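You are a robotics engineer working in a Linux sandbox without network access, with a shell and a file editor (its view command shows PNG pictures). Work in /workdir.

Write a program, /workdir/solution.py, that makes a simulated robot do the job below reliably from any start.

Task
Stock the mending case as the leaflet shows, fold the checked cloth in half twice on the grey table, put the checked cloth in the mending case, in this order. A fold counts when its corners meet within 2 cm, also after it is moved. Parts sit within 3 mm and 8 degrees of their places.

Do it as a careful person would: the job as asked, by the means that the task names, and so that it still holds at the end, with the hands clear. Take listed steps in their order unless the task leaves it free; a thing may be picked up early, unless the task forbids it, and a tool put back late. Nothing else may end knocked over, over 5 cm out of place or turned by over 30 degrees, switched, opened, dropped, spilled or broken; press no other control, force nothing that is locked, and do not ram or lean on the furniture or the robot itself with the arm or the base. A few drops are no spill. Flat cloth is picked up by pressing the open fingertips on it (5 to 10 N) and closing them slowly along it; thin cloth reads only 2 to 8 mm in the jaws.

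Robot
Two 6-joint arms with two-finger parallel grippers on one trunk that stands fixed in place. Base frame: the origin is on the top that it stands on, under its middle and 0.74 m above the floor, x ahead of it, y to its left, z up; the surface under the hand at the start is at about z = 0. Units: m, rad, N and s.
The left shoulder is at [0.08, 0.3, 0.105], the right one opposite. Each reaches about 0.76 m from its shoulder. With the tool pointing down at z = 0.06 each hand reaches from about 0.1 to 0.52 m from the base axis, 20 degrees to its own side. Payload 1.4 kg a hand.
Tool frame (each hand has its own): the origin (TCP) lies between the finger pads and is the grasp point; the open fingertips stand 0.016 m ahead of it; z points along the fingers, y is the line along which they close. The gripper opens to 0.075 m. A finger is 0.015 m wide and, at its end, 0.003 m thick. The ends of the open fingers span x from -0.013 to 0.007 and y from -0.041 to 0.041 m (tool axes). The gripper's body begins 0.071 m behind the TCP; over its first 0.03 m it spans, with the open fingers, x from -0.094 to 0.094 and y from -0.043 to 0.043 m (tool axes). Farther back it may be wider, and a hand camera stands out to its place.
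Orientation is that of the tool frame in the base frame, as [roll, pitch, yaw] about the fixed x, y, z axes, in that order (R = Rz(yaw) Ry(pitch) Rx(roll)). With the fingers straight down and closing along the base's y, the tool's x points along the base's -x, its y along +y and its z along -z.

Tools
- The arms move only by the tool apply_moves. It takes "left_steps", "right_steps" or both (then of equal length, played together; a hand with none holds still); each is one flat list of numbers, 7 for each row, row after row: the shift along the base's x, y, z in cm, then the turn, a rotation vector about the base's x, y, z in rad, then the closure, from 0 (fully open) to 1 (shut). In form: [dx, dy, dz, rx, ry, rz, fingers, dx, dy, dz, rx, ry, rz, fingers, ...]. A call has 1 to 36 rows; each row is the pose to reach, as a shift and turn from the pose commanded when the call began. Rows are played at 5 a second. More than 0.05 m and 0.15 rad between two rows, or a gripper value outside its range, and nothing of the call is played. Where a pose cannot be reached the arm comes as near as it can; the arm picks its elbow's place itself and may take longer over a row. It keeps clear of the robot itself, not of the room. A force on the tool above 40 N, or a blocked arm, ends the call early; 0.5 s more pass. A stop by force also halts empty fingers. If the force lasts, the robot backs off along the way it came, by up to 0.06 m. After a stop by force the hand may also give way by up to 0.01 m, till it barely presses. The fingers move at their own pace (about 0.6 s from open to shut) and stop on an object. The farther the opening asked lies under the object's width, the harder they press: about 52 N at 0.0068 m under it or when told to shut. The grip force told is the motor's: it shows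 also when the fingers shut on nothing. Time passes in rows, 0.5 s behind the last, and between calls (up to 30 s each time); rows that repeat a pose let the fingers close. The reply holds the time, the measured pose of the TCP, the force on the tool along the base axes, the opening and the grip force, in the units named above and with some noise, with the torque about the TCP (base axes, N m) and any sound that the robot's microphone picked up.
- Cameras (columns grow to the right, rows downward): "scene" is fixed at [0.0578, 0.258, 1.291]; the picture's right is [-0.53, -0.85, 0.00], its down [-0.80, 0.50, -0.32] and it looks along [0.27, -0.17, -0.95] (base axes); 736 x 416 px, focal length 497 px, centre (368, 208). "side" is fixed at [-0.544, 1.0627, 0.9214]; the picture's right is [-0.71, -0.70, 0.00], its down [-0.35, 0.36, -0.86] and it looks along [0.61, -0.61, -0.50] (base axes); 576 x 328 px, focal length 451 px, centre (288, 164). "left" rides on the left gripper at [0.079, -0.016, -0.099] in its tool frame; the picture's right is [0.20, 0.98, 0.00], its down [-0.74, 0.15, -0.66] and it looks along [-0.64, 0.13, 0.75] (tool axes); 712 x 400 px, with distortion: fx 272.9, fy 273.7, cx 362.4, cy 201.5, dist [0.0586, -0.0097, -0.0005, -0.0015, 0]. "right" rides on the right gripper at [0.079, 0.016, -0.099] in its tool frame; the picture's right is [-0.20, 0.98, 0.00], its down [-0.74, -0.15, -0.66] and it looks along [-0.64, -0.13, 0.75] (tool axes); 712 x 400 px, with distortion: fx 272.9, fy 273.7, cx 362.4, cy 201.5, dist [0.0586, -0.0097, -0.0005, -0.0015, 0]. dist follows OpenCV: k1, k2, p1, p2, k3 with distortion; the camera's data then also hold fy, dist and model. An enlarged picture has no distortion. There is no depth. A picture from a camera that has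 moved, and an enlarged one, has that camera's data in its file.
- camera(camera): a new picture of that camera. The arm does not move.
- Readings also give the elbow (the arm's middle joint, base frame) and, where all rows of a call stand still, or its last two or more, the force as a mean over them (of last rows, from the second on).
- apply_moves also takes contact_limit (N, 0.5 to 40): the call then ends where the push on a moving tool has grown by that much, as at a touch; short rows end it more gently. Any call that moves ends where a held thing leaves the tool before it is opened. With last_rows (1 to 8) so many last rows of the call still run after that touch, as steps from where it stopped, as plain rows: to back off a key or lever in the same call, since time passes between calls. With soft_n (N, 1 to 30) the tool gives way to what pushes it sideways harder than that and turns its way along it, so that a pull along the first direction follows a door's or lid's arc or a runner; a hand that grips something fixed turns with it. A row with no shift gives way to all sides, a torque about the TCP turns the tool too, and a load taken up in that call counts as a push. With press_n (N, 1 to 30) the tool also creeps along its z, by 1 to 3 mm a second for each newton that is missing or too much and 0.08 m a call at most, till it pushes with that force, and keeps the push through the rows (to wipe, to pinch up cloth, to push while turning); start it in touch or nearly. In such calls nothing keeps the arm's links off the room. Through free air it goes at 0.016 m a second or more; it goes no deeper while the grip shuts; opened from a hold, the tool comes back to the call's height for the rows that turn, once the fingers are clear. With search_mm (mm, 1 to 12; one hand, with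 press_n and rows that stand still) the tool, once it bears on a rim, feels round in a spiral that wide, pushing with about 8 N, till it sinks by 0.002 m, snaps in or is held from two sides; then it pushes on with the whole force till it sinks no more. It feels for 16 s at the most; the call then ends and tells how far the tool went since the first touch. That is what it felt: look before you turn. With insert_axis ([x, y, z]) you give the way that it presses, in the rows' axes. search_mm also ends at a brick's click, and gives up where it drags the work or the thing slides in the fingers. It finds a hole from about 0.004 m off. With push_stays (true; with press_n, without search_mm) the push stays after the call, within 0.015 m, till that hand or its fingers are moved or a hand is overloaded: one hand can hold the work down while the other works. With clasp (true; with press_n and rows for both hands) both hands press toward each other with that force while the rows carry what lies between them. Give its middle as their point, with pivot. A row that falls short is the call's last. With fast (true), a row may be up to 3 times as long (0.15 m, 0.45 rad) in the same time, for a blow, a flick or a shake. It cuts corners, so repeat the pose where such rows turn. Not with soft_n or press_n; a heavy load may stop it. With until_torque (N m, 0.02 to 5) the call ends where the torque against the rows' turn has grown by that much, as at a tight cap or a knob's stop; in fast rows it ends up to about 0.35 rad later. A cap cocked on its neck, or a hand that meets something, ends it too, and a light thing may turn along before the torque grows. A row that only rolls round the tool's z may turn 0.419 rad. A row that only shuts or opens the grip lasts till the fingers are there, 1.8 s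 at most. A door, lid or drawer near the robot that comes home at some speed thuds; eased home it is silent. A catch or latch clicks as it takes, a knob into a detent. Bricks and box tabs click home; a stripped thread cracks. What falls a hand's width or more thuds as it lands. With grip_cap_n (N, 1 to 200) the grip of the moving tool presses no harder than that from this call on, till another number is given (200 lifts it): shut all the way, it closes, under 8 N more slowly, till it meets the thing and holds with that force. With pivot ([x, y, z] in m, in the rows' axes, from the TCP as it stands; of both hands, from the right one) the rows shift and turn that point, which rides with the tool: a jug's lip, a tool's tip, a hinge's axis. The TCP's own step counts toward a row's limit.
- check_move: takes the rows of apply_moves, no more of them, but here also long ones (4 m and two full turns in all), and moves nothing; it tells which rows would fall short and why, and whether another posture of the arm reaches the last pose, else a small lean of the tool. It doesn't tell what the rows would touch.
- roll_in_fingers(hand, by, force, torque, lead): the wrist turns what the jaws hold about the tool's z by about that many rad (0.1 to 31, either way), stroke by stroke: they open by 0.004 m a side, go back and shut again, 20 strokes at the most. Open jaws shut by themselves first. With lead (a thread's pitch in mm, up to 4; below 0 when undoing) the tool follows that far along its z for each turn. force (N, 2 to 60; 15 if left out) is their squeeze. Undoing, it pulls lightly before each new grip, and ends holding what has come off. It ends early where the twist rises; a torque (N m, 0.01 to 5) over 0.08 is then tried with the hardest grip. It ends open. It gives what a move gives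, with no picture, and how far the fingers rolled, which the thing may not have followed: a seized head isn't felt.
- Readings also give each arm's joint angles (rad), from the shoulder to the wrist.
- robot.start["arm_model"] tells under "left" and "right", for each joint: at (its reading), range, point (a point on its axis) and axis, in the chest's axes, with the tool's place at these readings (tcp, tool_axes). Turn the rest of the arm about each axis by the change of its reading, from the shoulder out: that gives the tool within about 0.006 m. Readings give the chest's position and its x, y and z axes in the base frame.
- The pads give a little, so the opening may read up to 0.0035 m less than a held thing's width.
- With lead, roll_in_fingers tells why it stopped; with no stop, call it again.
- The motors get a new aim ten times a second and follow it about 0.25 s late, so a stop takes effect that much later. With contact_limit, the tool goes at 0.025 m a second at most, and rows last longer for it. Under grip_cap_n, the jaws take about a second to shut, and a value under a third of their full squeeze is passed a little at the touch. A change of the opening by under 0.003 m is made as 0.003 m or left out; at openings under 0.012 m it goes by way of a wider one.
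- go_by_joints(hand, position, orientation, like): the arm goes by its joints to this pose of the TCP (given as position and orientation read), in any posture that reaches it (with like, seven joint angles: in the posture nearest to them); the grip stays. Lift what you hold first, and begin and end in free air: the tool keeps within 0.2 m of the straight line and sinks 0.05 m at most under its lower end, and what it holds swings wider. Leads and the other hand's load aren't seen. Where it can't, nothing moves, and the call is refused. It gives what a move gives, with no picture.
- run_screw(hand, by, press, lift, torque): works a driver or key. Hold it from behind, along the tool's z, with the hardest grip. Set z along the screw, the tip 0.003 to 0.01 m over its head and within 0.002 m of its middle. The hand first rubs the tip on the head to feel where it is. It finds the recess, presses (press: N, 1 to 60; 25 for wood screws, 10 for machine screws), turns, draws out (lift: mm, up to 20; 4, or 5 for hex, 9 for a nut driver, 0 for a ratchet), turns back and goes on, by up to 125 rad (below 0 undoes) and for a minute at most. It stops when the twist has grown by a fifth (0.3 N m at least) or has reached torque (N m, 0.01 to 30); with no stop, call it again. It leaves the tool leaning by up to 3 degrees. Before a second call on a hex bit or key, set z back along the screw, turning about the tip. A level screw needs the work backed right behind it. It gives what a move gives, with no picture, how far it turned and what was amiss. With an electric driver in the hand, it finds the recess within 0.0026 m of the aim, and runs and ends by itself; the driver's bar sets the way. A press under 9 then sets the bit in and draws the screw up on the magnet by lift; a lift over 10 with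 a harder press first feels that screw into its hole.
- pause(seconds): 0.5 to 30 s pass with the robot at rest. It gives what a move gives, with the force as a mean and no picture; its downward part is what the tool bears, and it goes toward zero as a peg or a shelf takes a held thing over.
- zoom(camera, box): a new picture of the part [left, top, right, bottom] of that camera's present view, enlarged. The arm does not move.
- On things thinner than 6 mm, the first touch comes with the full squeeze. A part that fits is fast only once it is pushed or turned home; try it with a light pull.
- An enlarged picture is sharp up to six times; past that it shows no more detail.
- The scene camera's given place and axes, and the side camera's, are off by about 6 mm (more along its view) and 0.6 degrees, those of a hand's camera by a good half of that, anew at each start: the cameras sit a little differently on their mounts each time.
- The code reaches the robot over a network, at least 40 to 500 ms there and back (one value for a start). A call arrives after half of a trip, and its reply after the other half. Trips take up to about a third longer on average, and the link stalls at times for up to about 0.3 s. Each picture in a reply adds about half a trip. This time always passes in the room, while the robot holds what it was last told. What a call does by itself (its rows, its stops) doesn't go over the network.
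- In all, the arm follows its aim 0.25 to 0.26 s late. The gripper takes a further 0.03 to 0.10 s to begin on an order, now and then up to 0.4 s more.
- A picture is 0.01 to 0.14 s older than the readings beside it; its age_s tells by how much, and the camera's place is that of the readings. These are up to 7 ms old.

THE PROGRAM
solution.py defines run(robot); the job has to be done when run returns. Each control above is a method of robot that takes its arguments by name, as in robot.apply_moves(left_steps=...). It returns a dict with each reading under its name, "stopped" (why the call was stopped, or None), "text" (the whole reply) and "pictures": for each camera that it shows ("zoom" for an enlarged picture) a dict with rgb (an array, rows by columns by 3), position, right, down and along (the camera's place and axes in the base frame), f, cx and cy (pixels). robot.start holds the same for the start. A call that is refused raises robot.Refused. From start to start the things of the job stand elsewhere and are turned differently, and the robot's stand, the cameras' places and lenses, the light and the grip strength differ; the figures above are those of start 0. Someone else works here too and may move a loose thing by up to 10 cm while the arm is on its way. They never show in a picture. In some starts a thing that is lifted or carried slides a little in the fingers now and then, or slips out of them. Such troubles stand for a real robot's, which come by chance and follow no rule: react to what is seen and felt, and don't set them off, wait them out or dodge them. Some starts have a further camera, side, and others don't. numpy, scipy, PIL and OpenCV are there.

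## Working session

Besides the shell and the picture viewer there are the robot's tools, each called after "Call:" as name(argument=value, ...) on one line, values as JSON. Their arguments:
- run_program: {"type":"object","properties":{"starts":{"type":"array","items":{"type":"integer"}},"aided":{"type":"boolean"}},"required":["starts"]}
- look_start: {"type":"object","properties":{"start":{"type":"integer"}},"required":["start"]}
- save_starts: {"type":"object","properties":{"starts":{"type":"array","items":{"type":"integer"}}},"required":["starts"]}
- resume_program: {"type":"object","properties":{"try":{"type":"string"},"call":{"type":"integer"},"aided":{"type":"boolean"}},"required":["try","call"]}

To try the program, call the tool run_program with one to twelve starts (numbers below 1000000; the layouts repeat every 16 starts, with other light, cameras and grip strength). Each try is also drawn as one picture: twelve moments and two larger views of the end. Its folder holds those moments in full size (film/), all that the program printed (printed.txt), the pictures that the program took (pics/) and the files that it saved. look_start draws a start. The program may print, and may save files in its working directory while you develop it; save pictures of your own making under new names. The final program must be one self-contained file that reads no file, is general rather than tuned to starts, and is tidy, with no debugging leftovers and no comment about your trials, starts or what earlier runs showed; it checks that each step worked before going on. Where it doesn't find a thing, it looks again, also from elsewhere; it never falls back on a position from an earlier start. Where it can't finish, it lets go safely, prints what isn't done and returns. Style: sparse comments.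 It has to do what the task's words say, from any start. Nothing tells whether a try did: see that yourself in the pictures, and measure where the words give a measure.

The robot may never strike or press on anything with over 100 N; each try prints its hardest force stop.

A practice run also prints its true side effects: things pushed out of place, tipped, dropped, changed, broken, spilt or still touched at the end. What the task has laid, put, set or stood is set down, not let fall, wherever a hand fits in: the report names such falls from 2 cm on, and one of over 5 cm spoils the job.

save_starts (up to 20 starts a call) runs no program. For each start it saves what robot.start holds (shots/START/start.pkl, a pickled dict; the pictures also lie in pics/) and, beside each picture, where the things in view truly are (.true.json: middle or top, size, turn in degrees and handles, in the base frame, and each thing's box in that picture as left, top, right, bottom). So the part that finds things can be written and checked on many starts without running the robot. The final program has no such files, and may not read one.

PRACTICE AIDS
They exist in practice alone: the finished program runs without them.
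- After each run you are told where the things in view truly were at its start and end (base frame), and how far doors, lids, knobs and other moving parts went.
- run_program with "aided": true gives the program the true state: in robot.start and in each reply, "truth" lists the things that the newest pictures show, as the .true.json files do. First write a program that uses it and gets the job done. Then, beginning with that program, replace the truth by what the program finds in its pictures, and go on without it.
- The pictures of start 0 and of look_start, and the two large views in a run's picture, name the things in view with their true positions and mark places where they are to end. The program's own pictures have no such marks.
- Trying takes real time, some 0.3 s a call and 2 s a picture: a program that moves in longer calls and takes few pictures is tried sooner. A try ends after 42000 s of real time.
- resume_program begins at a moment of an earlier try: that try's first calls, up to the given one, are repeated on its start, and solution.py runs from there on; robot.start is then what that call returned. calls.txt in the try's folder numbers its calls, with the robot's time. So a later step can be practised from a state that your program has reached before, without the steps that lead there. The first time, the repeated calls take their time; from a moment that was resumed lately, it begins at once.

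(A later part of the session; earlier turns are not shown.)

```bash
cd /workdir; mv t_self.py old/; python3 - <<'E'
s=open('src/1_geometry.py').read().replace("[[.087, .019, -.11, .02]]","[[.091, .019, -.111, .019]]"); open('src/1_geometry.py','w').write(s)
E
cat > src/2_vision.py <<'E'


# ---------------------------------------------------------------- pictures

TABLE_TINT = np.array([-.015, -.07])
# log(R/G) and log(B/G) in neutral light, their tolerances, and brightness against the table
COLOURS = {
    'wood': (.34, -.5, .13, .2, .3, 2.5),
    'pink disc': (.68, .3, .22, .16, .3, 2.5),
    'orange disc': (.62, -.65, .16, .25, .3, 2.5),
    'teal disc': (-.8, -.04, .4, .14, .2, 2),
    'brown disc': (.4, -.22, .14, .13, .15, .9),
    'grey disc': (-.02, -.02, .12, .12, .25, 1.3),
    'pink': (.7, .3, .4, .2, .15, 1.8),
    'orange': (.7, -.7, .33, .55, .15, 1.8),
    'teal': (-.8, 0, .55, .15, .1, 1.5),
    'brown': (.36, -.17, .22, .2, .1, .75),
    'grey': (-.02, 0, .12, .12, .2, .85),
    'red': (1.6, -.1, .7, .4, .1, 2),
    'yellow': (.18, -1.4, .16, .8, .2, 2.5),
    'gold': (.38, -1.5, .25, 1, .15, 2.5),
    'green': (-.85, -.6, .5, .35, .1, 1.5),
    'white': (0, -.06, .13, .17, .9, 5),
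    'clear': (0, -.02, .15, .15, .55, 5),
    'blue': (-.6, .5, .55, .32, .2, 2),
}


def blur(image, sigma):
    return cv2.GaussianBlur(image, (0, 0), sigma)


def lookup(image, pixels):
    spots = pixels.reshape(-1, 2).astype(np.float32)
    padded = np.vstack([spots, np.zeros((1024 - len(spots) % 1024, 2), np.float32)])
    values = cv2.remap(image, padded.reshape(-1, 1024, 2), None, cv2.INTER_LINEAR,
                       borderMode=cv2.BORDER_REPLICATE)
    return values.reshape(len(padded), -1)[:len(spots)].reshape(pixels.shape[:-1] + image.shape[2:])


def tint(rgb):
    return np.log((rgb[..., ::2] + 3) / (rgb[..., 1:2] + 3))


def grey_of(rgb):
    """The colour of the unsaturated surroundings in a picture."""
    pixels = rgb[::4, ::4].reshape(-1, 3).astype(np.float32)
    dull = pixels[(norm(tint(pixels) - TABLE_TINT) < .27) & (pixels.mean(1) > .8 * pixels.mean())]
    return np.median(dull if len(dull) > 200 else pixels, 0)


class View:
    """A picture without distortion, and where it was taken from."""

    def __init__(self, rgb, focal, centre, frame, cast, joints=None, fingers=()):
        self.rgb, self.focal, self.centre = rgb.astype(np.float32), focal, np.array(centre)
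        self.frame, self.cast, self.joints, self.fingers = frame, cast, joints, fingers
        self.size = np.array(rgb.shape[1::-1])
        self.soft = blur(self.rgb, .8)
        self.level = grey_of(self.rgb).mean()
        self.maps = {}
        hidden = np.zeros(rgb.shape[:2], np.uint8)
        for corners in fingers:
            hull = cv2.convexHull(self.project(corners, np.eye(4)).round().astype(np.int32))
            cv2.fillConvexPoly(hidden, hull, 1)
        self.free = 1 - cv2.dilate(hidden, np.ones((5, 5))).astype(np.float32)
        self.free[:3] = self.free[-3:] = self.free[:, :3] = self.free[:, -3:] = 0

    @property
    def eye(self):
        return place(self.frame)

    def project(self, points, frame=None):
        frame = self.frame if frame is None else frame
        local = (points - place(frame)) @ frame[:3, :3]
        return self.centre - .5 + self.focal * local[..., :2] / np.maximum(local[..., 2:], .005)

    def ground(self, pixels, height):
        slopes = (pixels + .5 - self.centre) / self.focal
        rays = slopes @ self.frame[:3, :2].T + self.frame[:3, 2]
        return self.eye + rays * (height - self.eye[2]) / np.minimum(rays[..., 2:], -1e-3)

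    def shows(self, pixels):
        return lookup(self.free, pixels) > .5

    def scale(self, points):
        """Pixels per metre."""
        return self.focal / np.maximum((points - self.eye) @ self.frame[:3, 2], .03)

    def reduced(self, factor):
        if factor > .8:
            return self
        rgb = cv2.resize(self.rgb, None, fx=factor, fy=factor, interpolation=cv2.INTER_AREA)
        return View(rgb, self.focal * factor, self.centre * factor, self.frame, self.cast,
                    self.joints, self.fingers)

    def colour(self, name):
        if 'tint' not in self.maps:
            self.maps['tint'] = (tint(self.soft) - self.cast).astype(np.float32)
        if name not in self.maps:
            red, blue, red_room, blue_room, dark, bright = COLOURS[name]
            light = np.log(self.soft.mean(2) / self.level + .01)
            off = (((self.maps['tint'][..., 0] - red) / red_room) ** 2
                   + ((self.maps['tint'][..., 1] - blue) / blue_room) ** 2
                   + ((light - np.clip(light, np.log(dark), np.log(bright))) / .25) ** 2)
            self.maps[name] = (1 / (1 + off ** 3)).astype(np.float32)
        return self.maps[name]

    def grain(self):
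        """Direction of the colour edges as a doubled angle, fading out where they are weak."""
        if 'grain' not in self.maps:
            light = np.log(self.soft + 15)
            dx, dy = (cv2.Sobel(light, -1, *order) / 8 for order in ((1, 0), (0, 1)))
            sums = blur(np.dstack([(dx * dx - dy * dy).sum(2), 2 * (dx * dy).sum(2),
                                   (dx * dx + dy * dy).sum(2)]), .7)
            self.maps['grain'] = sums[..., :2] / (sums[..., 2:] + .03 ** 2)
        return self.maps['grain']

    def edges(self, points, tangents, reach, steps=None):
        """The edge nearest to each outline point: which were found, where, and their normals.

        steps holds the expected change of colour across each edge, zero where it is unknown.
        """
        pixels = self.project(points)
        along = unit(self.project(points + 1e-4 * tangents) - pixels)
        across = along[:, ::-1] * [-1, 1]
        reach = np.clip(reach * self.scale(points), 2, 24)[:, None]
        offsets = span(reach.max() + 2, .5)
        spots = pixels[:, None] + across[:, None] * offsets[:, None]
        colours = sum(lookup(self.soft, spots + along[:, None] * k) for k in (-1.5, 0, 1.5)) / 3
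        slopes, offsets = colours[:, 2:] - colours[:, :-2], offsets[1:-1]
        power = norm(slopes)
        if steps is not None:
            power = np.where(norm(steps)[:, None] > 0, (slopes * unit(steps)[:, None]).sum(2), power)
        before, peak, after = power[:, :-2], power[:, 1:-1], power[:, 2:]
        offsets = offsets[1:-1]
        merit = (np.minimum(peak, .12 * self.level) * (peak >= before) * (peak >= after)
                 * np.maximum(1 - .75 * (offsets / reach) ** 2, 0))
        best = np.arange(len(points)), merit.argmax(1)
        before, peak, after = before[best], peak[best], after[best]
        offset = offsets[best[1]] + .25 * (before - after) / np.minimum(before - 2 * peak + after, -1e-6)
        found = (merit[best] > .018 * self.level) & self.shows(pixels)
        return found, (pixels + across * offset[:, None])[found], across[found]


def ring(centre, radius, count):
    angles = np.arange(count) * 2 * PI / count
    out = np.c_[np.cos(angles), np.sin(angles), 0 * angles]
    return centre + radius * out, np.cross(Z, out)


def stretch(start, end, count):
    points = np.linspace(start, end, count + 2)[1:-1]
    return points, np.tile(unit(np.subtract(end, start)), (count, 1))


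def border(corners, count):
    sides = [stretch(a, b, count) for a, b in zip(corners, np.roll(corners, -1, 0))]
    return np.vstack([side[0] for side in sides]), np.vstack([side[1] for side in sides])


def rectangle(low_x, high_x, half_y, height):
    return np.array([[low_x, -half_y, height], [high_x, -half_y, height],
                     [high_x, half_y, height], [low_x, half_y, height]])


def planar(states):
    """Frames on the table from rows of x, y and yaw."""
    return pose(flat(states), rot(np.multiply.outer(states[..., 2], Z)))


def alignment(view, points, tangents):
    """How well the picture's edges run along an outline, point by point."""
    pixels = view.project(points)
    along = unit(view.project(points + 1e-4 * tangents) - pixels)
    grain = lookup(view.grain(), pixels)
    agreement = (grain[..., 0] * (along[..., 1] ** 2 - along[..., 0] ** 2)
                 - grain[..., 1] * 2 * along[..., 0] * along[..., 1])
    return agreement, view.shows(pixels)


# ---------------------------------------------------------------- the case

# The case's frame lies on the table under the middle peg, with x towards the tray.
BOARD, WALL_TOP, TRAY_FLOOR = .011, .026, .005
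CASE_FRONT, CASE_BACK, CASE_SIDE, TRAY_FRONT, WALL = -.023, .297, .117, .063, .006
TRAY_MIDDLE = np.array([.18, 0, TRAY_FLOOR])
THREADS = ('pink', 'orange', 'teal', 'brown', 'grey')
DISC_RGB = np.array([[165, 82, 110], [180, 95, 48], [52, 118, 112], [84, 56, 46], [88, 90, 90]])
WOOD_RGB = np.array([130, 93, 57])
# x, y, height of the mouth, height of the part's foot when home
SEATS = {name: (0, .09 - .045 * i, .034, BOARD) for i, name in enumerate(THREADS)}
SEATS.update({'pin pot': (.041, -.016, BOARD, .007), 'tape measure': (.041, -.084, BOARD, .007),
              'needle tube': (.042, .042, .023, .005), 'thimble': (.042, .09, .023, BOARD)})


def case_marks():
    """Edges on the case: points, tangents, colour steps, the side that hides them, importance."""
    marks = []

    def add(outline, step=0 * X, hidden_from=0 * X, main=False):
        marks.append(np.hstack([*outline, np.tile([*step, *hidden_from, main], (len(outline[0]), 1))]))

    for name, rgb in zip(THREADS, DISC_RGB):
        add(ring([0, SEATS[name][1], .0112], .01697, 48), WOOD_RGB - rgb, main=True)
        add(ring([0, SEATS[name][1], .034], .00185, 8))
    for name, radius, count in (('pin pot', .01435, 30), ('tape measure', .01835, 36),
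                                ('needle tube', .0113, 20), ('needle tube', .0082, 20),
                                ('thimble', .0046, 12)):
        add(ring(SEATS[name][:3], radius, count))
    outward = np.array([-1., 0, 1])
    board, tray = rectangle(CASE_FRONT, .05, CASE_SIDE, BOARD), rectangle(TRAY_FRONT, CASE_BACK, CASE_SIDE, WALL_TOP)
    add(stretch(board[3], board[0], 36), outward, -X, True)
    add(stretch(tray[1], tray[2], 24), outward, X, True)
    for corners, count in ((board, 12), (tray, 30)):
        add(stretch(corners[0], corners[1], count), outward, -Y, True)
        add(stretch(corners[2], corners[3], count), outward, Y, True)
    add(stretch(tray[3], tray[0], 30), -np.ones(3))
    add(stretch(tray[3] + WALL * X, tray[0] + WALL * X, 30), np.ones(3))
    return np.vstack(marks)


CASE_MARKS = case_marks()


def case_patches():
    patches = {name + ' disc': ring([0, SEATS[name][1], BOARD], .012, 6)[0] for name in THREADS}
    patches['wood'] = np.vstack([border(rectangle(-.019, .28, .112, BOARD), 7)[0],
                                 grid([.021, .06], np.linspace(-.1, .1, 5), [BOARD])])
    return patches


def find_case(view):
    """The case's rough frame in a picture, or None."""
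    def likeness(states):
        frames = planar(states)

        def share(name, points):
            pixels = view.project(apply(frames, points))
            return np.where(view.shows(pixels), lookup(view.colour(name), pixels), .25).mean(1)
        shares = {name: share(name, points) for name, points in case_patches().items()}
        wood = shares.pop('wood') - share('wood', border(rectangle(-.04, .33, .15, BOARD), 5)[0])
        shares['grey disc'] *= .4
        return (2 * wood + sum(shares.values())) / 6.4

    spots = grid(np.arange(-.1, .75, .008), np.arange(-.85, .85, .008), [BOARD])
    pixels = view.project(spots)
    states = []
    for name in ('teal', 'pink'):
        strength = lookup(view.colour(name + ' disc'), pixels) * view.shows(pixels)
        for spot, yaw in product(spots[np.argsort(-strength)[:40]], span(PI, .07)):
            states.append(flat(spot - rot(yaw * Z) @ Y * SEATS[name][1]) + yaw * Z)
    best = states[likeness(np.array(states)).argmax()]
    states = best + grid(span(.012, .002), span(.012, .002), span(.08, .02))
    merit = likeness(states)
    dev('case likeness', merit.max())  #D
    return planar(states[merit.argmax()]) if merit.max() > .45 else None


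def fit_case(view, case, doubt=.004, blockers=()):
    """The camera's frame in the case's frame, fitted to the case's edges; None if they don't fit."""
    local = inverse(case) @ view.frame
    given, guess = view.frame, local.copy()
    marks = CASE_MARKS[((place(local) - CASE_MARKS[:, :3]) * CASE_MARKS[:, 9:12]).sum(1) <= 0]
    for part in blockers:
        marks = marks[~part.hides(apply(case, marks[:, :3]), view.eye)]
    reaches = [r for r in (.012, .008, .005, .003) if r <= 2 * doubt] + [.002, .0012, .0008]
    for reach in reaches:
        used = marks[marks[:, 12] > 0] if reach > .002 else marks
        view.frame = local
        shown = view.shows(view.project(used[:, :3])).sum()
        found, pixels, across = view.edges(used[:, :3], used[:, 3:6], reach, used[:, 6:9])
        noise = max(.4, reach * np.median(view.scale(used[:, :3])) / 4)
        view.frame = given
        if found.sum() < 60:
            return None

        def misses(change):
            frame = nudged(local, change)
            miss = ((view.project(used[found, :3], frame) - pixels) * across).sum(1)
            return np.r_[miss / noise, (place(frame) - place(guess)) / .008]
        fit = least_squares(misses, np.zeros(6), loss='cauchy', x_scale=.003, max_nfev=15)
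        local = nudged(local, fit.x)
    good = (abs(fit.fun[:-3]) * noise < .8).sum()
    dev('case fit', good, shown, level=2)  #D
    return local if good > max(70, .4 * shown) else None
E
cat > devlib.py <<'E'
import glob,pickle,json,sys,time
from mont import mont
def dev(*a,level=1,**k):
    if level<=VERB: print(*[np.round(x,4) if isinstance(x,(np.ndarray,float,np.floating)) else x for x in a])
VERB=1
for f in sorted(glob.glob('/workdir/src/[0-9]*.py')): exec(compile(open(f).read(),f,'exec'))
np.set_printoptions(precision=4,suppress=True,linewidth=200)
def picframe(p): return pose(p['position'],Rotation.from_matrix(np.array([p['right'],p['down'],p['along']]).T).as_matrix())
def shot(i,name='scene'):
    p=pickle.load(open(f'/workdir/shots/{i}/start.pkl','rb'))['pictures'][name]; rgb=p['rgb']
    if 'dist' in p:
        K=np.array([[p['f'],0,p['cx']-.5],[0,p['fy'],p['cy']-.5],[0,0,1]]); K2=K.copy(); K2[1,1]=p['f']; rgb=cv2.undistort(rgb,K,p['dist'],None,K2)
    return View(rgb,p['f'],(p['cx'],p['cy']),picframe(p),tint(grey_of(rgb))-TABLE_TINT)
def truth(i):
    T={}
    for j in range(i%16,36,16):
      for f in glob.glob(f'/workdir/shots/{j}/pics/*.true.json'):
        for t in json.load(open(f))['things']: T[(t['name'],tuple(t.get('centre',t.get('top'))))]=t
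    return list(T.values())
def bgr(v): return np.ascontiguousarray(v.rgb[...,::-1].astype(np.uint8))
def dots(im,uv,col=(0,255,0),r=0):
    for u,v in uv.reshape(-1,2):
        if 0<=u<im.shape[1]-1 and 0<=v<im.shape[0]-1: cv2.circle(im,(int(round(u)),int(round(v))),r,col,-1)
    return im
E
cat > t1.py <<'E'
from devlib import *
import devlib; devlib.VERB=0
log=[]
devlib.dev=lambda *a,**k: log.append(np.round(a[1:],2).tolist())
for i in range(36):
    v=shot(i); t0=time.time(); log.clear(); c=find_case(v); tr=[t for t in truth(i) if t['name']=='mending case' and 'top' in t][0]['top']
    l=fit_case(v,c,.006) if c is not None else None
    print(i,np.round(v.cast,2),int(v.level),None if c is None else np.round(apply(c,TRAY_MIDDLE)-tr,3),l is not None,log,round(time.time()-t0,1))
E
python3 t1.py
```

```text
0 [-0.06  0.02] 127 [0.003 0.002 0.   ] True [[0.5799999833106995], [480, 524]] 0.2
1 [-0.01  0.01] 116 None False [[0.3100000023841858]] 0.2
2 [-0.03  0.  ] 116 [0.011 0.026 0.   ] True [[0.6299999952316284], [542, 578]] 0.2
3 [-0.02  0.06] 124 [0.007 0.004 0.   ] True [[0.5600000023841858], [481, 524]] 0.2
4 [ 0.02 -0.01] 159 [-0.007  0.002  0.   ] True [[0.6200000047683716], [562, 602]] 0.2
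5 [0.   0.03] 146 [0.011 0.002 0.   ] True [[0.5299999713897705], [436, 524]] 0.2
6 [ 0.02 -0.01] 132 None False [[0.4000000059604645]] 0.1
7 [ 0.06 -0.09] 104 [-0.003  0.     0.   ] True [[0.5199999809265137], [385, 524]] 0.2
8 [0.02 0.03] 153 [ 0.005 -0.008  0.   ] True [[0.5], [513, 560]] 0.2
9 [ 0.03 -0.  ] 153 [-0.007  0.01   0.   ] True [[0.5600000023841858], [561, 602]] 0.2
10 [0.01 0.02] 155 [ 0.023 -0.006  0.   ] True [[0.5099999904632568], [426, 524]] 0.2
11 [ 0.03 -0.03] 108 None False [[0.4300000071525574]] 0.1
12 [-0.    0.01] 176 [-0.003  0.     0.   ] True [[0.5099999904632568], [507, 560]] 0.2
13 [-0.02  0.02] 119 [ 0.007 -0.006  0.   ] True [[0.6200000047683716], [481, 524]] 0.2
14 [ 0.05 -0.06] 142 [-0.005  0.     0.   ] True [[0.5600000023841858], [511, 560]] 0.2
15 [0.02 0.04] 145 None False [[0.27000001072883606]] 0.1
16 [ 0.09 -0.05] 132 [-0.001 -0.004  0.   ] True [[0.5600000023841858], [469, 524]] 0.2
17 [0.02 0.03] 144 [ 0.009 -0.002  0.   ] True [[0.46000000834465027], [505, 560]] 0.2
18 [-0.01  0.01] 141 [ 0.005 -0.006  0.   ] True [[0.5099999904632568], [472, 560]] 0.2
19 [-0.    0.06] 152 [ 0.001 -0.008  0.   ] True [[0.5699999928474426], [485, 524]] 0.2
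20 [ 0.08 -0.05] 132 None False [[0.38999998569488525]] 0.1
21 [ 0.06 -0.01] 130 [-0.021 -0.014  0.   ] True [[0.5199999809265137], [457, 524]] 0.2
22 [ 0.08 -0.04] 134 [-0.007 -0.004  0.   ] True [[0.49000000953674316], [496, 560]] 0.2
23 [ 0.06 -0.03] 115 None False [[0.4000000059604645]] 0.2
24 [0.02 0.02] 154 [ 0.001 -0.014  0.   ] True [[0.5199999809265137], [457, 524]] 0.2
25 [ 0.04 -0.09] 129 [0.001 0.012 0.   ] True [[0.6600000262260437], [490, 524]] 0.2
26 [-0.02  0.11] 138 [ 0.013 -0.024  0.   ] True [[0.6100000143051147], [484, 524]] 0.2
27 [-0.12  0.14] 136 None False [[0.3100000023841858]] 0.1
28 [ 0.   -0.01] 131 [ 0.003 -0.01   0.   ] True [[0.5699999928474426], [479, 524]] 0.2
29 [ 0.03 -0.04] 148 None False [[0.41999998688697815]] 0.2
30 [-0. -0.] 125 [-0.003  0.016  0.   ] True [[0.6100000143051147], [475, 524]] 0.2
31 [ 0.05 -0.  ] 128 [0.003 0.006 0.   ] True [[0.5099999904632568], [447, 524]] 0.2
32 [-0.01 -0.03] 133 [-0.003  0.     0.   ] True [[0.49000000953674316], [504, 560]] 0.2
33 [-0.    0.01] 153 None False [[0.2800000011920929]] 0.2
34 [ 0.02 -0.03] 113 [ 0.007 -0.004  0.   ] True [[0.6600000262260437], [517, 560]] 0.2
35 [ 0.04 -0.05] 134 [-0.001 -0.006  0.   ] True [[0.5199999809265137], [470, 524]] 0.2
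```

```bash
cd /workdir; cat >> devlib.py <<'E'
def truecase(i):
    tr=[t for t in truth(i) if t['name']=='mending case' and 'top' in t][0]['top']; return pose([tr[0]-.18,tr[1],0])
def trueparts(i):
    T=[t for t in json.load(open(f'/workdir/v/parts.json'))[str(i%16)].items()]
    return {k:np.array(v+[0.]) for k,v in T}
E
cat > t2.py <<'E'
from devlib import *
import devlib,collections,itertools; devlib.VERB=0
P={}
for i in range(16):
    lists=[[tuple(t['centre'][:2]) for t in json.load(open(f))['things'] if t['name']=='cotton spool'] for j in range(i,36,16) for f in glob.glob(f'shots/{j}/pics/*.true.json')]
    al=set(sum(lists,[])); o=[p for p in itertools.permutations(al) if all([x for x in p if x in l]==l for l in lists)]; assert len(o)==1
    P[i]=dict(zip(THREADS,o[0])); P[i].update({t['name']:t['centre'][:2] for t in truth(i) if t['name'] in SEATS})
json.dump(P,open('v/parts.json','w'))
S=collections.defaultdict(list)
for i in range(36):
  for cam in ('scene','side'):
    v=shot(i,cam); c=find_case(v); l=fit_case(v,c,.006) if c is not None else None
    if l is None: continue
    c=truecase(i); v.frame=c@l
    def st(n,pts):
        rgb=np.median(lookup(v.rgb,v.project(np.atleast_2d(pts))),0); S[n].append([*(tint(rgb)-v.cast),rgb.mean()/v.level])
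    for n,p in case_patches().items(): st(n,apply(c,p))
    st('table',apply(c,[[.1,-.15,0],[.35,-.15,0],[.35,0,0],[-.05,.1,0]]))
    for n,p in trueparts(i).items():
        e=unit(flat(v.eye-p))
        if n in THREADS:
            if unit(v.eye-p)[2]<.8: st(n,p+.011*e+.012*Z)
        else: st(n,p+{'pin pot':.026*Z,'tape measure':.016*Z,'thimble':.016*Z,'needle tube':.02*Z+.007*e}[n])
for n,a in S.items(): print(n,len(a),*np.percentile(a,[10,50,90],axis=0).T.round(2))
E
python3 t2.py
```

```text
pink disc 42 [0.53 0.57 0.6 ] [0.08 0.13 0.17] [0.88 0.96 1.02]
orange disc 42 [0.53 0.55 0.58] [-0.77 -0.68 -0.58] [0.68 0.77 0.84]
teal disc 42 [-0.67 -0.61 -0.48] [-0.11 -0.06 -0.02] [0.56 0.64 0.71]
brown disc 42 [0.32 0.36 0.4 ] [-0.54 -0.42 -0.28] [0.37 0.43 0.49]
grey disc 42 [-0.03  0.    0.04] [-0.09 -0.03 -0.  ] [0.7  0.77 0.84]
wood 42 [0.22 0.24 0.26] [-0.44 -0.4  -0.33] [0.61 0.65 0.75]
table 42 [-0.02 -0.01  0.04] [-0.13 -0.1  -0.07] [0.79 0.9  0.97]
pin pot 42 [1.01 1.24 1.32] [-0.2  -0.17 -0.08] [0.38 0.5  0.57]
thimble 42 [0.12 0.18 0.26] [-1.23 -0.65 -0.38] [0.44 0.64 1.07]
needle tube 42 [-0.71 -0.63 -0.24] [-0.55 -0.49 -0.28] [0.34 0.4  0.49]
tape measure 42 [0.09 0.14 0.16] [-1.43 -1.27 -0.63] [0.54 0.84 0.96]
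pink 19 [0.29 0.56 0.66] [-0.    0.11  0.18] [0.34 0.49 0.79]
orange 19 [0.47 0.51 0.57] [-0.61 -0.51 -0.43] [0.4  0.47 0.58]
teal 18 [-0.74 -0.59 -0.48] [-0.06 -0.03 -0.01] [0.35 0.38 0.42]
brown 19 [-0.01  0.23  0.29] [-0.24 -0.2  -0.05] [0.24 0.32 0.61]
grey 19 [-0.06 -0.03  0.  ] [-0.07 -0.03 -0.  ] [0.33 0.48 0.56]
```

```bash
cd /workdir; python3 - <<'E'
s=open('src/2_vision.py').read()
a=s.index("    'wood': (");b=s.index("    'white': (")
s=s[:a]+"""    'wood': (.26, -.43, .13, .2, .3, 2.5),
    'pink disc': (.6, .16, .2, .16, .3, 2.5),
    'orange disc': (.58, -.7, .16, .28, .3, 2.5),
    'teal disc': (-.65, -.06, .35, .14, .2, 2),
    'brown disc': (.38, -.28, .12, .2, .15, .7),
    'grey disc': (-.02, -.02, .12, .12, .25, 1.3),
    'pink': (.62, .15, .38, .2, .15, 1.8),
    'orange': (.62, -.7, .3, .5, .15, 1.8),
    'teal': (-.7, -.02, .5, .15, .1, 1.5),
    'brown': (.3, -.19, .2, .2, .1, .75),
    'grey': (-.03, -.02, .12, .12, .2, .8),
    'red': (1.4, -.15, .6, .35, .1, 2),
    'yellow': (.15, -1.3, .16, .75, .2, 2.5),
    'gold': (.3, -1.5, .25, 1, .15, 2.5),
    'green': (-.75, -.55, .45, .3, .1, 1.5),
"""+s[b:]
open('src/2_vision.py','w').write(s)
E
cat > src/4_parts.py <<'E'


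# --------------------------------------------------------------- the parts

NEAR, FAR, FLANK = range(3)
ALWAYS, TOP_SEEN, TOP_HIDDEN, FOOT_SEEN = range(4)


class Shape:
    """A round part: its outline and coloured patches as a camera sees them (sizes given in mm)."""

    def __init__(self, radius, height, width, reach, arcs, flanks, patches):
        self.radius, self.height, self.width, self.reach = np.array([radius, height, width, reach]) / 1e3
        rows = [(r, z, share, kind, when, 0, step) for r, z, kind, when, step in arcs
                for share in np.linspace(-.88, .88, 4 + int(r))]
        rows += [(r, z, side, FLANK, ALWAYS, (r1 - r0) / (z1 - z0), 0) for r0, z0, r1, z1 in flanks
                 for r, z in np.linspace([r0, z0], [r1, z1], 3 + int((z1 - z0) / 3)) for side in (1, -1)]
        self.edge = np.array(rows) / [1e3, 1e3, 1, 1, 1, 1, 1]
        self.colours = [colour for colour, *_ in patches]
        self.patch = np.array([(r / 1e3, z / 1e3, share, kind, when, 0, i)
                               for i, (_, r, heights, kind, when) in enumerate(patches)
                               for z in heights for share in (-.55, 0, .55)])

    def lay_out(self, rows, foot, axis, eye):
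        """Points, tangents and visibility of rows for each guess of foot and axis."""
        foot, axis = foot[:, None], axis[:, None]
        r, z, share, kind, when, slope = rows.T[:6]
        above = ((eye - foot) * axis).sum(-1)
        aside = eye - foot - above[..., None] * axis
        limit = np.arccos(np.minimum(r / norm(aside), 1))
        angle = np.where(kind == FAR, PI + share * (PI - limit), share * limit)[..., None]
        facing = unit(aside)
        sideways = np.cross(axis, facing)
        cosine, sine = np.cos(angle), np.sin(angle)
        out = cosine * facing + sine * sideways
        tangents = np.where((kind == FLANK)[:, None], axis + slope[:, None] * out,
                            cosine * sideways - sine * facing)
        top = above > self.height + .1 * norm(aside)
        shown = ((when == ALWAYS) | (when == TOP_SEEN) & top | (when == TOP_HIDDEN) & ~top
                 | (when == FOOT_SEEN) & (above < 0))
        return foot + r[:, None] * out + z[:, None] * axis, tangents, shown


def spool(thread):
    return Shape(12.5, 34, 24, 14,
                 [(12.3, 34, FAR, TOP_SEEN, 0), (12.5, 34, NEAR, TOP_HIDDEN, 0),
                  (3.3, 34, NEAR, TOP_SEEN, 1), (3.3, 34, FAR, TOP_SEEN, 1),
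                  (12.5, 32, NEAR, ALWAYS, -1), (11.2, 2, NEAR, ALWAYS, 1),
                  (12.5, 0, NEAR, ALWAYS, 0), (12.5, 0, FAR, FOOT_SEEN, 0)],
                 [(11.2, 6, 11.2, 26)],
                 [(thread, 11.2, (8, 16, 23), NEAR, ALWAYS), ('white', 8.5, (34,), FAR, TOP_SEEN)])


SHAPES = {thread: spool(thread) for thread in THREADS}
SHAPES['pin pot'] = Shape(
    14.5, 26, 28, 12,
    [(14.3, 26, FAR, TOP_SEEN, 0), (14.3, 26, NEAR, TOP_HIDDEN, 0), (14.5, 19, NEAR, ALWAYS, 0),
     (13.5, 0, NEAR, ALWAYS, 0), (13.5, 0, FAR, FOOT_SEEN, 0)],
    [(13.5, 3, 13.5, 14), (14.5, 20, 14.5, 24)],
    [('red', 14.5, (22,), NEAR, ALWAYS), ('red', 10, (26,), FAR, TOP_SEEN),
     ('clear', 13.5, (5, 11), NEAR, ALWAYS)])
SHAPES['tape measure'] = Shape(
    18, 16, 35, 6.5,
    [(17.7, 16, FAR, TOP_SEEN, 0), (17.7, 16, NEAR, TOP_HIDDEN, 0), (17.7, 0, NEAR, ALWAYS, 0),
     (17.7, 0, FAR, FOOT_SEEN, 0)],
    [(17.8, 2, 17.8, 14)],
    [('yellow', 17.8, (4, 11), NEAR, ALWAYS), ('yellow', 13, (16,), FAR, TOP_SEEN)])
SHAPES['thimble'] = Shape(
    9, 22, 16, 6,
    [(9, .5, NEAR, ALWAYS, 0), (9, .5, FAR, FOOT_SEEN, 0), (5.5, 21, FAR, TOP_SEEN, 0)],
    [(8.3, 4, 7.7, 15)],
    [('gold', 8, (4, 10, 16), NEAR, ALWAYS), ('gold', 3, (22,), FAR, TOP_SEEN)])
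SHAPES['needle tube'] = Shape(
    8, 61, 15, 38,
    [(7, 61, FAR, TOP_SEEN, 0), (7, 61, NEAR, TOP_HIDDEN, 0), (7.7, 45, NEAR, ALWAYS, -1),
     (7.3, 0, NEAR, ALWAYS, 0), (7.3, 0, FAR, FOOT_SEEN, 0)],
    [(7.5, 3, 7.5, 42), (7.7, 48, 7.7, 58)],
    [('green', 7.5, (6, 17, 28, 39), NEAR, ALWAYS), ('clear', 7.7, (50, 57), NEAR, ALWAYS)])


class Part:
    """A part with the middle of its foot and its axis."""

    def __init__(self, name, foot, axis=Z, merit=1.):
        self.name, self.shape, self.foot, self.axis, self.merit = name, SHAPES[name], foot, axis, merit

    @property
    def middle(self):
        return self.foot + self.axis * self.shape.height / 2

    def moved(self, frame):
        return Part(self.name, apply(frame, self.foot), frame[:3, :3] @ self.axis, self.merit)

    def distance(self, points):
        return rod_distance(points, self.foot, self.axis, self.shape.radius, self.shape.height)

    def hides(self, points, eye):
        rays = points[:, None] + unit(eye - points)[:, None] * np.arange(0, .13, .003)[:, None]
        return self.distance(rays).min(1) < .002

    def outline(self, eye):
        points, tangents, shown = self.shape.lay_out(self.shape.edge, self.foot[None], self.axis[None], eye)
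        return points[0], tangents[0], shown[0]


def colour_merit(view, shape, feet, axes):
    points, _, shown = shape.lay_out(shape.patch, feet, axes, view.eye)
    pixels = view.project(points)
    merit = 1.
    for i, colour in enumerate(shape.colours):
        group = shape.patch[:, 6] == i
        share = (lookup(view.colour(colour) * view.free, pixels[:, group])).mean(1)
        merit = merit * np.where(shown[:, group].any(1), .3 + .7 * share if i else share, .85)
    return merit


def part_merit(view, shape, feet, axes):
    points, tangents, shown = shape.lay_out(shape.edge[::2], feet, axes, view.eye)
    agreement, in_view = alignment(view, points, tangents)
    outline = (agreement * (shown & in_view)).sum(1) / shown.sum(1)
    return outline * np.sqrt(colour_merit(view, shape, feet, axes))


def best_guess(view, name, feet, axes):
    axes = np.broadcast_to(axes, feet.shape)
    merit = part_merit(view, SHAPES[name], feet, axes)
    best = merit.argmax()
    return Part(name, feet[best], axes[best], merit[best])


def find_standing(view, name, spots, tries=12):
    """Upright parts of this kind near any of the spots on the table."""
    shape = SHAPES[name]
    spots = spots[view.shows(view.project(spots + shape.height / 2 * Z))]
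    if not len(spots):
        return []
    merit = colour_merit(view, shape, spots, np.broadcast_to(Z, spots.shape))
    if name in THREADS:
        light = np.log(view.soft.mean(2) + 10)
        tops = spots + shape.height * Z
        rim = lookup(light, view.project(tops[:, None] + ring(0 * Z, .008, 6)[0]))
        merit *= np.clip(.15 + 4 * (rim.min(1) - lookup(light, view.project(tops))), .05, 1)
    found = []
    while len(found) < tries and merit.max() > .03:
        spot = spots[merit.argmax()]
        merit[norm(spots - spot) < .012] = 0
        found.append(best_guess(view, name, spot + grid(span(.005, .001), span(.005, .001), [0]), Z))
    return [part for part in found if part.merit > .2]


def fit_part(view, part, firmness, reach=.003):
    """The part fitted to its edges; firmness holds shift and tilt near the guess (1/m, 1/rad)."""
    def changed(change):
        axis = unit(part.axis + np.cross(change[3:], part.axis))
        return Part(part.name, part.middle + change[:3] - axis * part.shape.height / 2, axis)

    change = np.zeros(6)
    for reach in (reach, .0015, .0008, .0005):
        points, tangents, shown = changed(change).outline(view.eye)
        steps = np.outer(part.shape.edge[:, 6], np.ones(3))
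        found, pixels, across = view.edges(points[shown], tangents[shown], reach, steps[shown])
        noise = max(.5, reach * view.scale(part.middle) / 4)
        used = np.flatnonzero(shown)[found]

        def misses(change):
            miss = ((view.project(changed(change).outline(view.eye)[0][used]) - pixels) * across).sum(1)
            return np.r_[np.sign(miss) * np.sqrt(np.log1p((miss / noise) ** 2)), change * firmness]
        fit = least_squares(misses, change, x_scale=[.001] * 3 + [.03] * 3, max_nfev=15)
        change = fit.x
    fitted = changed(change)
    fitted.merit = (abs(fit.fun[:-6]) < 1.2).sum() / shown.sum()
    return fitted
E
cat >> src/3_room.py <<'E'
E
python3 - <<'E'
s=open('/workdir/src/3_room.py').read()
s=s[:s.index("def body_distance")]+'''def body_distance(points):
    """Distance to the robot's fixed parts."""
    near = [rod_distance(points, np.array([-.015, 0, 0]), Z, .05, .1),
            rod_distance(points, np.array([-.015, 0, .05]), unit(Z - .15 * X), .04, .9)]
    near += [box_distance(points - flat(root), [-.036, -.1, 0], [.036, .1, .075]) for root in ROOTS.values()]
    return np.min(near, 0)


def self_clearance(root, frames, balls):
    """Room between a hand and the robot's body, its own shoulder and its upper arm."""
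    shoulder = pose(root, rot(np.outer(heading(place(frames[0]) - root), Z)))
    points = [apply(frame, balls[:, :3]) for frame in
              (frames[3], inverse(shoulder) @ frames[3], inverse(frames[0]) @ frames[3])]
    near = [body_distance(points[0]),
            box_distance(points[1], [-.04, -.03, -.03], [.06, .03, .027]),
            box_distance(points[2], [-.044, -.026, -.03], [.044, .026, .264])]
    return (np.min(near, 0) - balls[:, 3]).min(-1)


def case_distance(points):
    """Distance to the case, for points in its frame."""
    mirrored = np.stack([points[..., 0], abs(points[..., 1]), points[..., 2]], -1)
    boxes = [([CASE_FRONT, -1, 0], [TRAY_FRONT, CASE_SIDE, BOARD]),
             ([TRAY_FRONT, -1, 0], [CASE_BACK, CASE_SIDE, TRAY_FLOOR]),
             ([TRAY_FRONT, -1, 0], [TRAY_FRONT + WALL, CASE_SIDE, WALL_TOP]),
             ([CASE_BACK - WALL, -1, 0], [CASE_BACK, CASE_SIDE, WALL_TOP]),
             ([TRAY_FRONT, CASE_SIDE - WALL, 0], [CASE_BACK, CASE_SIDE, WALL_TOP])]
    radii = {'needle tube': .0115, 'thimble': .007, **dict.fromkeys(THREADS, .003)}
    return np.min([box_distance(mirrored, *box) for box in boxes]
                  + [rod_distance(points, flat(np.array(SEATS[name][:3])), Z, radius, SEATS[name][2])
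                     for name, radius in radii.items()], 0)


TABLE_HALF = np.array([.39, .595, 0])
LEAFLET = np.array([[0, .21, 0], [0, -.21, 0], [.098, -.21, .285], [.098, .21, .285]])


def best_fitting(merit, *stages):
    """Grid search for x, y and yaw, each stage round the best of the one before."""
    best = np.zeros(3)
    for axes in stages:
        states = best + grid(*axes)
        merits = np.concatenate([merit(planar(some)) for some in np.array_split(states, 20)])
        best = states[merits.argmax()]
    return planar(best), merits.max()


def find_table(view):
    points, tangents = border(rectangle(-TABLE_HALF[0], TABLE_HALF[0], TABLE_HALF[1], 0), 50)

    def merit(frames):
        agreement, shown = alignment(view, apply(frames, points), tangents)
        return (agreement * shown).mean(1)
    return best_fitting(merit, (np.arange(.15, .4, .005), span(.26, .005), [0]),
                        (span(.006, .002), span(.006, .002), span(.015, .005)))


def find_leaflet(view):
    points, tangents = border(LEAFLET, 14)
    inward = unit(np.cross(np.cross(tangents, LEAFLET.mean(0) - points), tangents))
    light = np.log(view.soft.mean(2) + 10)
    drawings = grid([.3], np.linspace(-.17, .17, 9), np.linspace(.04, .2, 5))
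    drawings[:, 0] = drawings[:, 2] * LEAFLET[2, 0] / LEAFLET[2, 2]

    def merit(frames):
        inner, outer = (view.project(apply(frames, points + k * inward)) for k in (.004, -.008))
        step = np.clip((lookup(light, inner) - lookup(light, outer)) / .2, -1, 1)
        drawn = lookup(view.colour('wood') * view.free, view.project(apply(frames, drawings))).mean(1)
        return (step * view.shows(outer)).mean(1) + np.minimum(drawn, .25)
    return best_fitting(merit, (np.arange(.4, .7, .007), span(.6, .012), span(.3, .04)),
                        (span(.008, .002), span(.012, .002), span(.04, .01)))


class Room:
    """What stands where, as far as it has been seen."""

    def __init__(self):
        self.table = self.leaflet = self.case = None
        self.parts = {}

    def on_table(self, points, margin=0.):
        return (abs(apply(inverse(self.table), points)) < TABLE_HALF - margin)[..., :2].all(-1)

    def far_distance(self, points):
        """Distance to the leaflet and to the walls that may stand behind and beside the table."""
        local = apply(inverse(self.table), points)
        walls = np.minimum(TABLE_HALF[0] - local[..., 0], TABLE_HALF[1] + .035 - abs(local[..., 1]))
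        if self.leaflet is None:
            return walls
        local = apply(inverse(self.leaflet), points)
        slope = unit(LEAFLET[2] - LEAFLET[1])
        local[..., 0] = local[..., 0] * slope[2] - local[..., 2] * slope[0]
        return np.minimum(walls, box_distance(local, [0, -.21, -1], [.15, .21, .29]))

    def distance(self, points, without=None):
        near = self.far_distance(points)
        low = points[..., 2] < .12
        things = [part.distance(points[low]) for part in self.parts.values() if part.name != without]
        if self.case is not None:
            things.append(case_distance(apply(inverse(self.case), points[low])))
        near[low] = np.min([near[low]] + things, 0)
        return near
'''
open('/workdir/src/3_room.py','w').write(s)
E
cat > t3.py <<'E'
from devlib import *
ims=[]
for i in range(36):
    v=shot(i); t0=time.time(); T,m=find_table(v); L,m2=find_leaflet(v)
    tr={t['name']:t for t in truth(i)}; lf=tr['mending kit leaflet']
    print(i,((place(T)-tr['grey table']['top'])[:2]*1000).round(),round(m,2),((apply(L,[.0725,0,0])-lf['centre'])[:2]*1000).round(),round(np.degrees(rotvec(L)[2])-lf['yaw']-90),round(m2,2),round(time.time()-t0,1),end=' | ' if i%2==0 else '\n')
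    if i in (0,4,6,10,15,9): ims.append(dots(dots(bgr(v),v.project(apply(L,border(LEAFLET,30)[0])),r=1),v.project(apply(T,border(rectangle(-.39,.39,.595,0),50)[0])),r=1))
mont(ims,'v/a.png',3,560)
E
python3 t3.py
```

```text
0 [-6. 17.] 0.35 [10. -0.] -1 1.18 0.7 | 1 [-8. -2.] 0.54 [10. 13.] 0 1.21 0.7
2 [-2. 17.] 0.44 [ 7. 30.] 0 0.89 0.7 | 3 [-2.  2.] 0.4 [0. 0.] 0 1.2 0.7
4 [-18. -12.] 0.43 [-8. -0.] 0 0.95 0.8 | 5 [-2. 10.] 0.45 [17.  3.] 1 1.04 0.7
6 [-16.   3.] 0.44 [  4. -10.] 0 0.93 0.7 | 7 [-11.  -9.] 0.58 [ 6. -2.] -1 0.77 0.7
8 [-1.  2.] 0.52 [ 8. -7.] 0 0.95 0.7 | 9 [-13.  -2.] 0.39 [ 4. 11.] 2 0.89 0.8
10 [  9. -13.] 0.37 [25. -7.] 0 0.99 0.7 | 11 [-23. -13.] 0.56 [-15.   2.] 0 0.88 0.7
12 [-17.  -5.] 0.44 [-1. -0.] 0 0.93 0.7 | 13 [ -3. -22.] 0.43 [ 8. -9.] 0 1.16 0.8
14 [-15.  10.] 0.39 [-4. -2.] -1 1.19 0.8 | 15 [17. 33.] 0.46 [ 9. 18.] 1 1.08 0.8
16 [-15.   7.] 0.3 [ 2. -4.] -1 1.15 0.7 | 17 [  0. -10.] 0.4 [12. -3.] -1 1.14 0.7
18 [ -3. -15.] 0.43 [ 6. -7.] 0 1.02 0.7 | 19 [-15. -18.] 0.45 [ 1. -1.] 1 1.17 0.7
20 [-1.  0.] 0.47 [6. 2.] 0 0.94 0.7 | 21 [-30.  -3.] 0.3 [ -4. -22.] 0 0.96 0.8
22 [-16. -21.] 0.3 [-10.  -2.] 0 1.11 0.7 | 23 [-16.  -3.] 0.56 [-3.  3.] 0 0.89 0.7
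24 [-16. -27.] 0.41 [  4. -12.] -1 0.99 0.7 | 25 [-13.  -2.] 0.43 [-1. 19.] 0 1.25 0.7
26 [  1. -39.] 0.43 [ 14. -18.] 0 1.06 0.7 | 27 [ -2. -11.] 0.49 [13.  5.] -1 1.18 0.7
28 [-10.   5.] 0.51 [ 9. -4.] 0 1.16 0.7 | 29 [  2. -32.] 0.41 [ 2. 11.] 0 0.87 0.7
30 [-17.  21.] 0.36 [ 3. 14.] -1 1.14 0.7 | 31 [-11.  20.] 0.34 [16.  7.] 0 0.81 0.8
32 [-6. -6.] 0.51 [ 7. -1.] -2 1.09 0.7 | 33 [  2. -17.] 0.52 [17. -3.] -1 1.17 0.7
34 [-5. -2.] 0.43 [ 4. -2.] 0 1.08 0.7 | 35 [ -8. -10.] 0.47 [  1. -12.] 0 1.19 0.7
```

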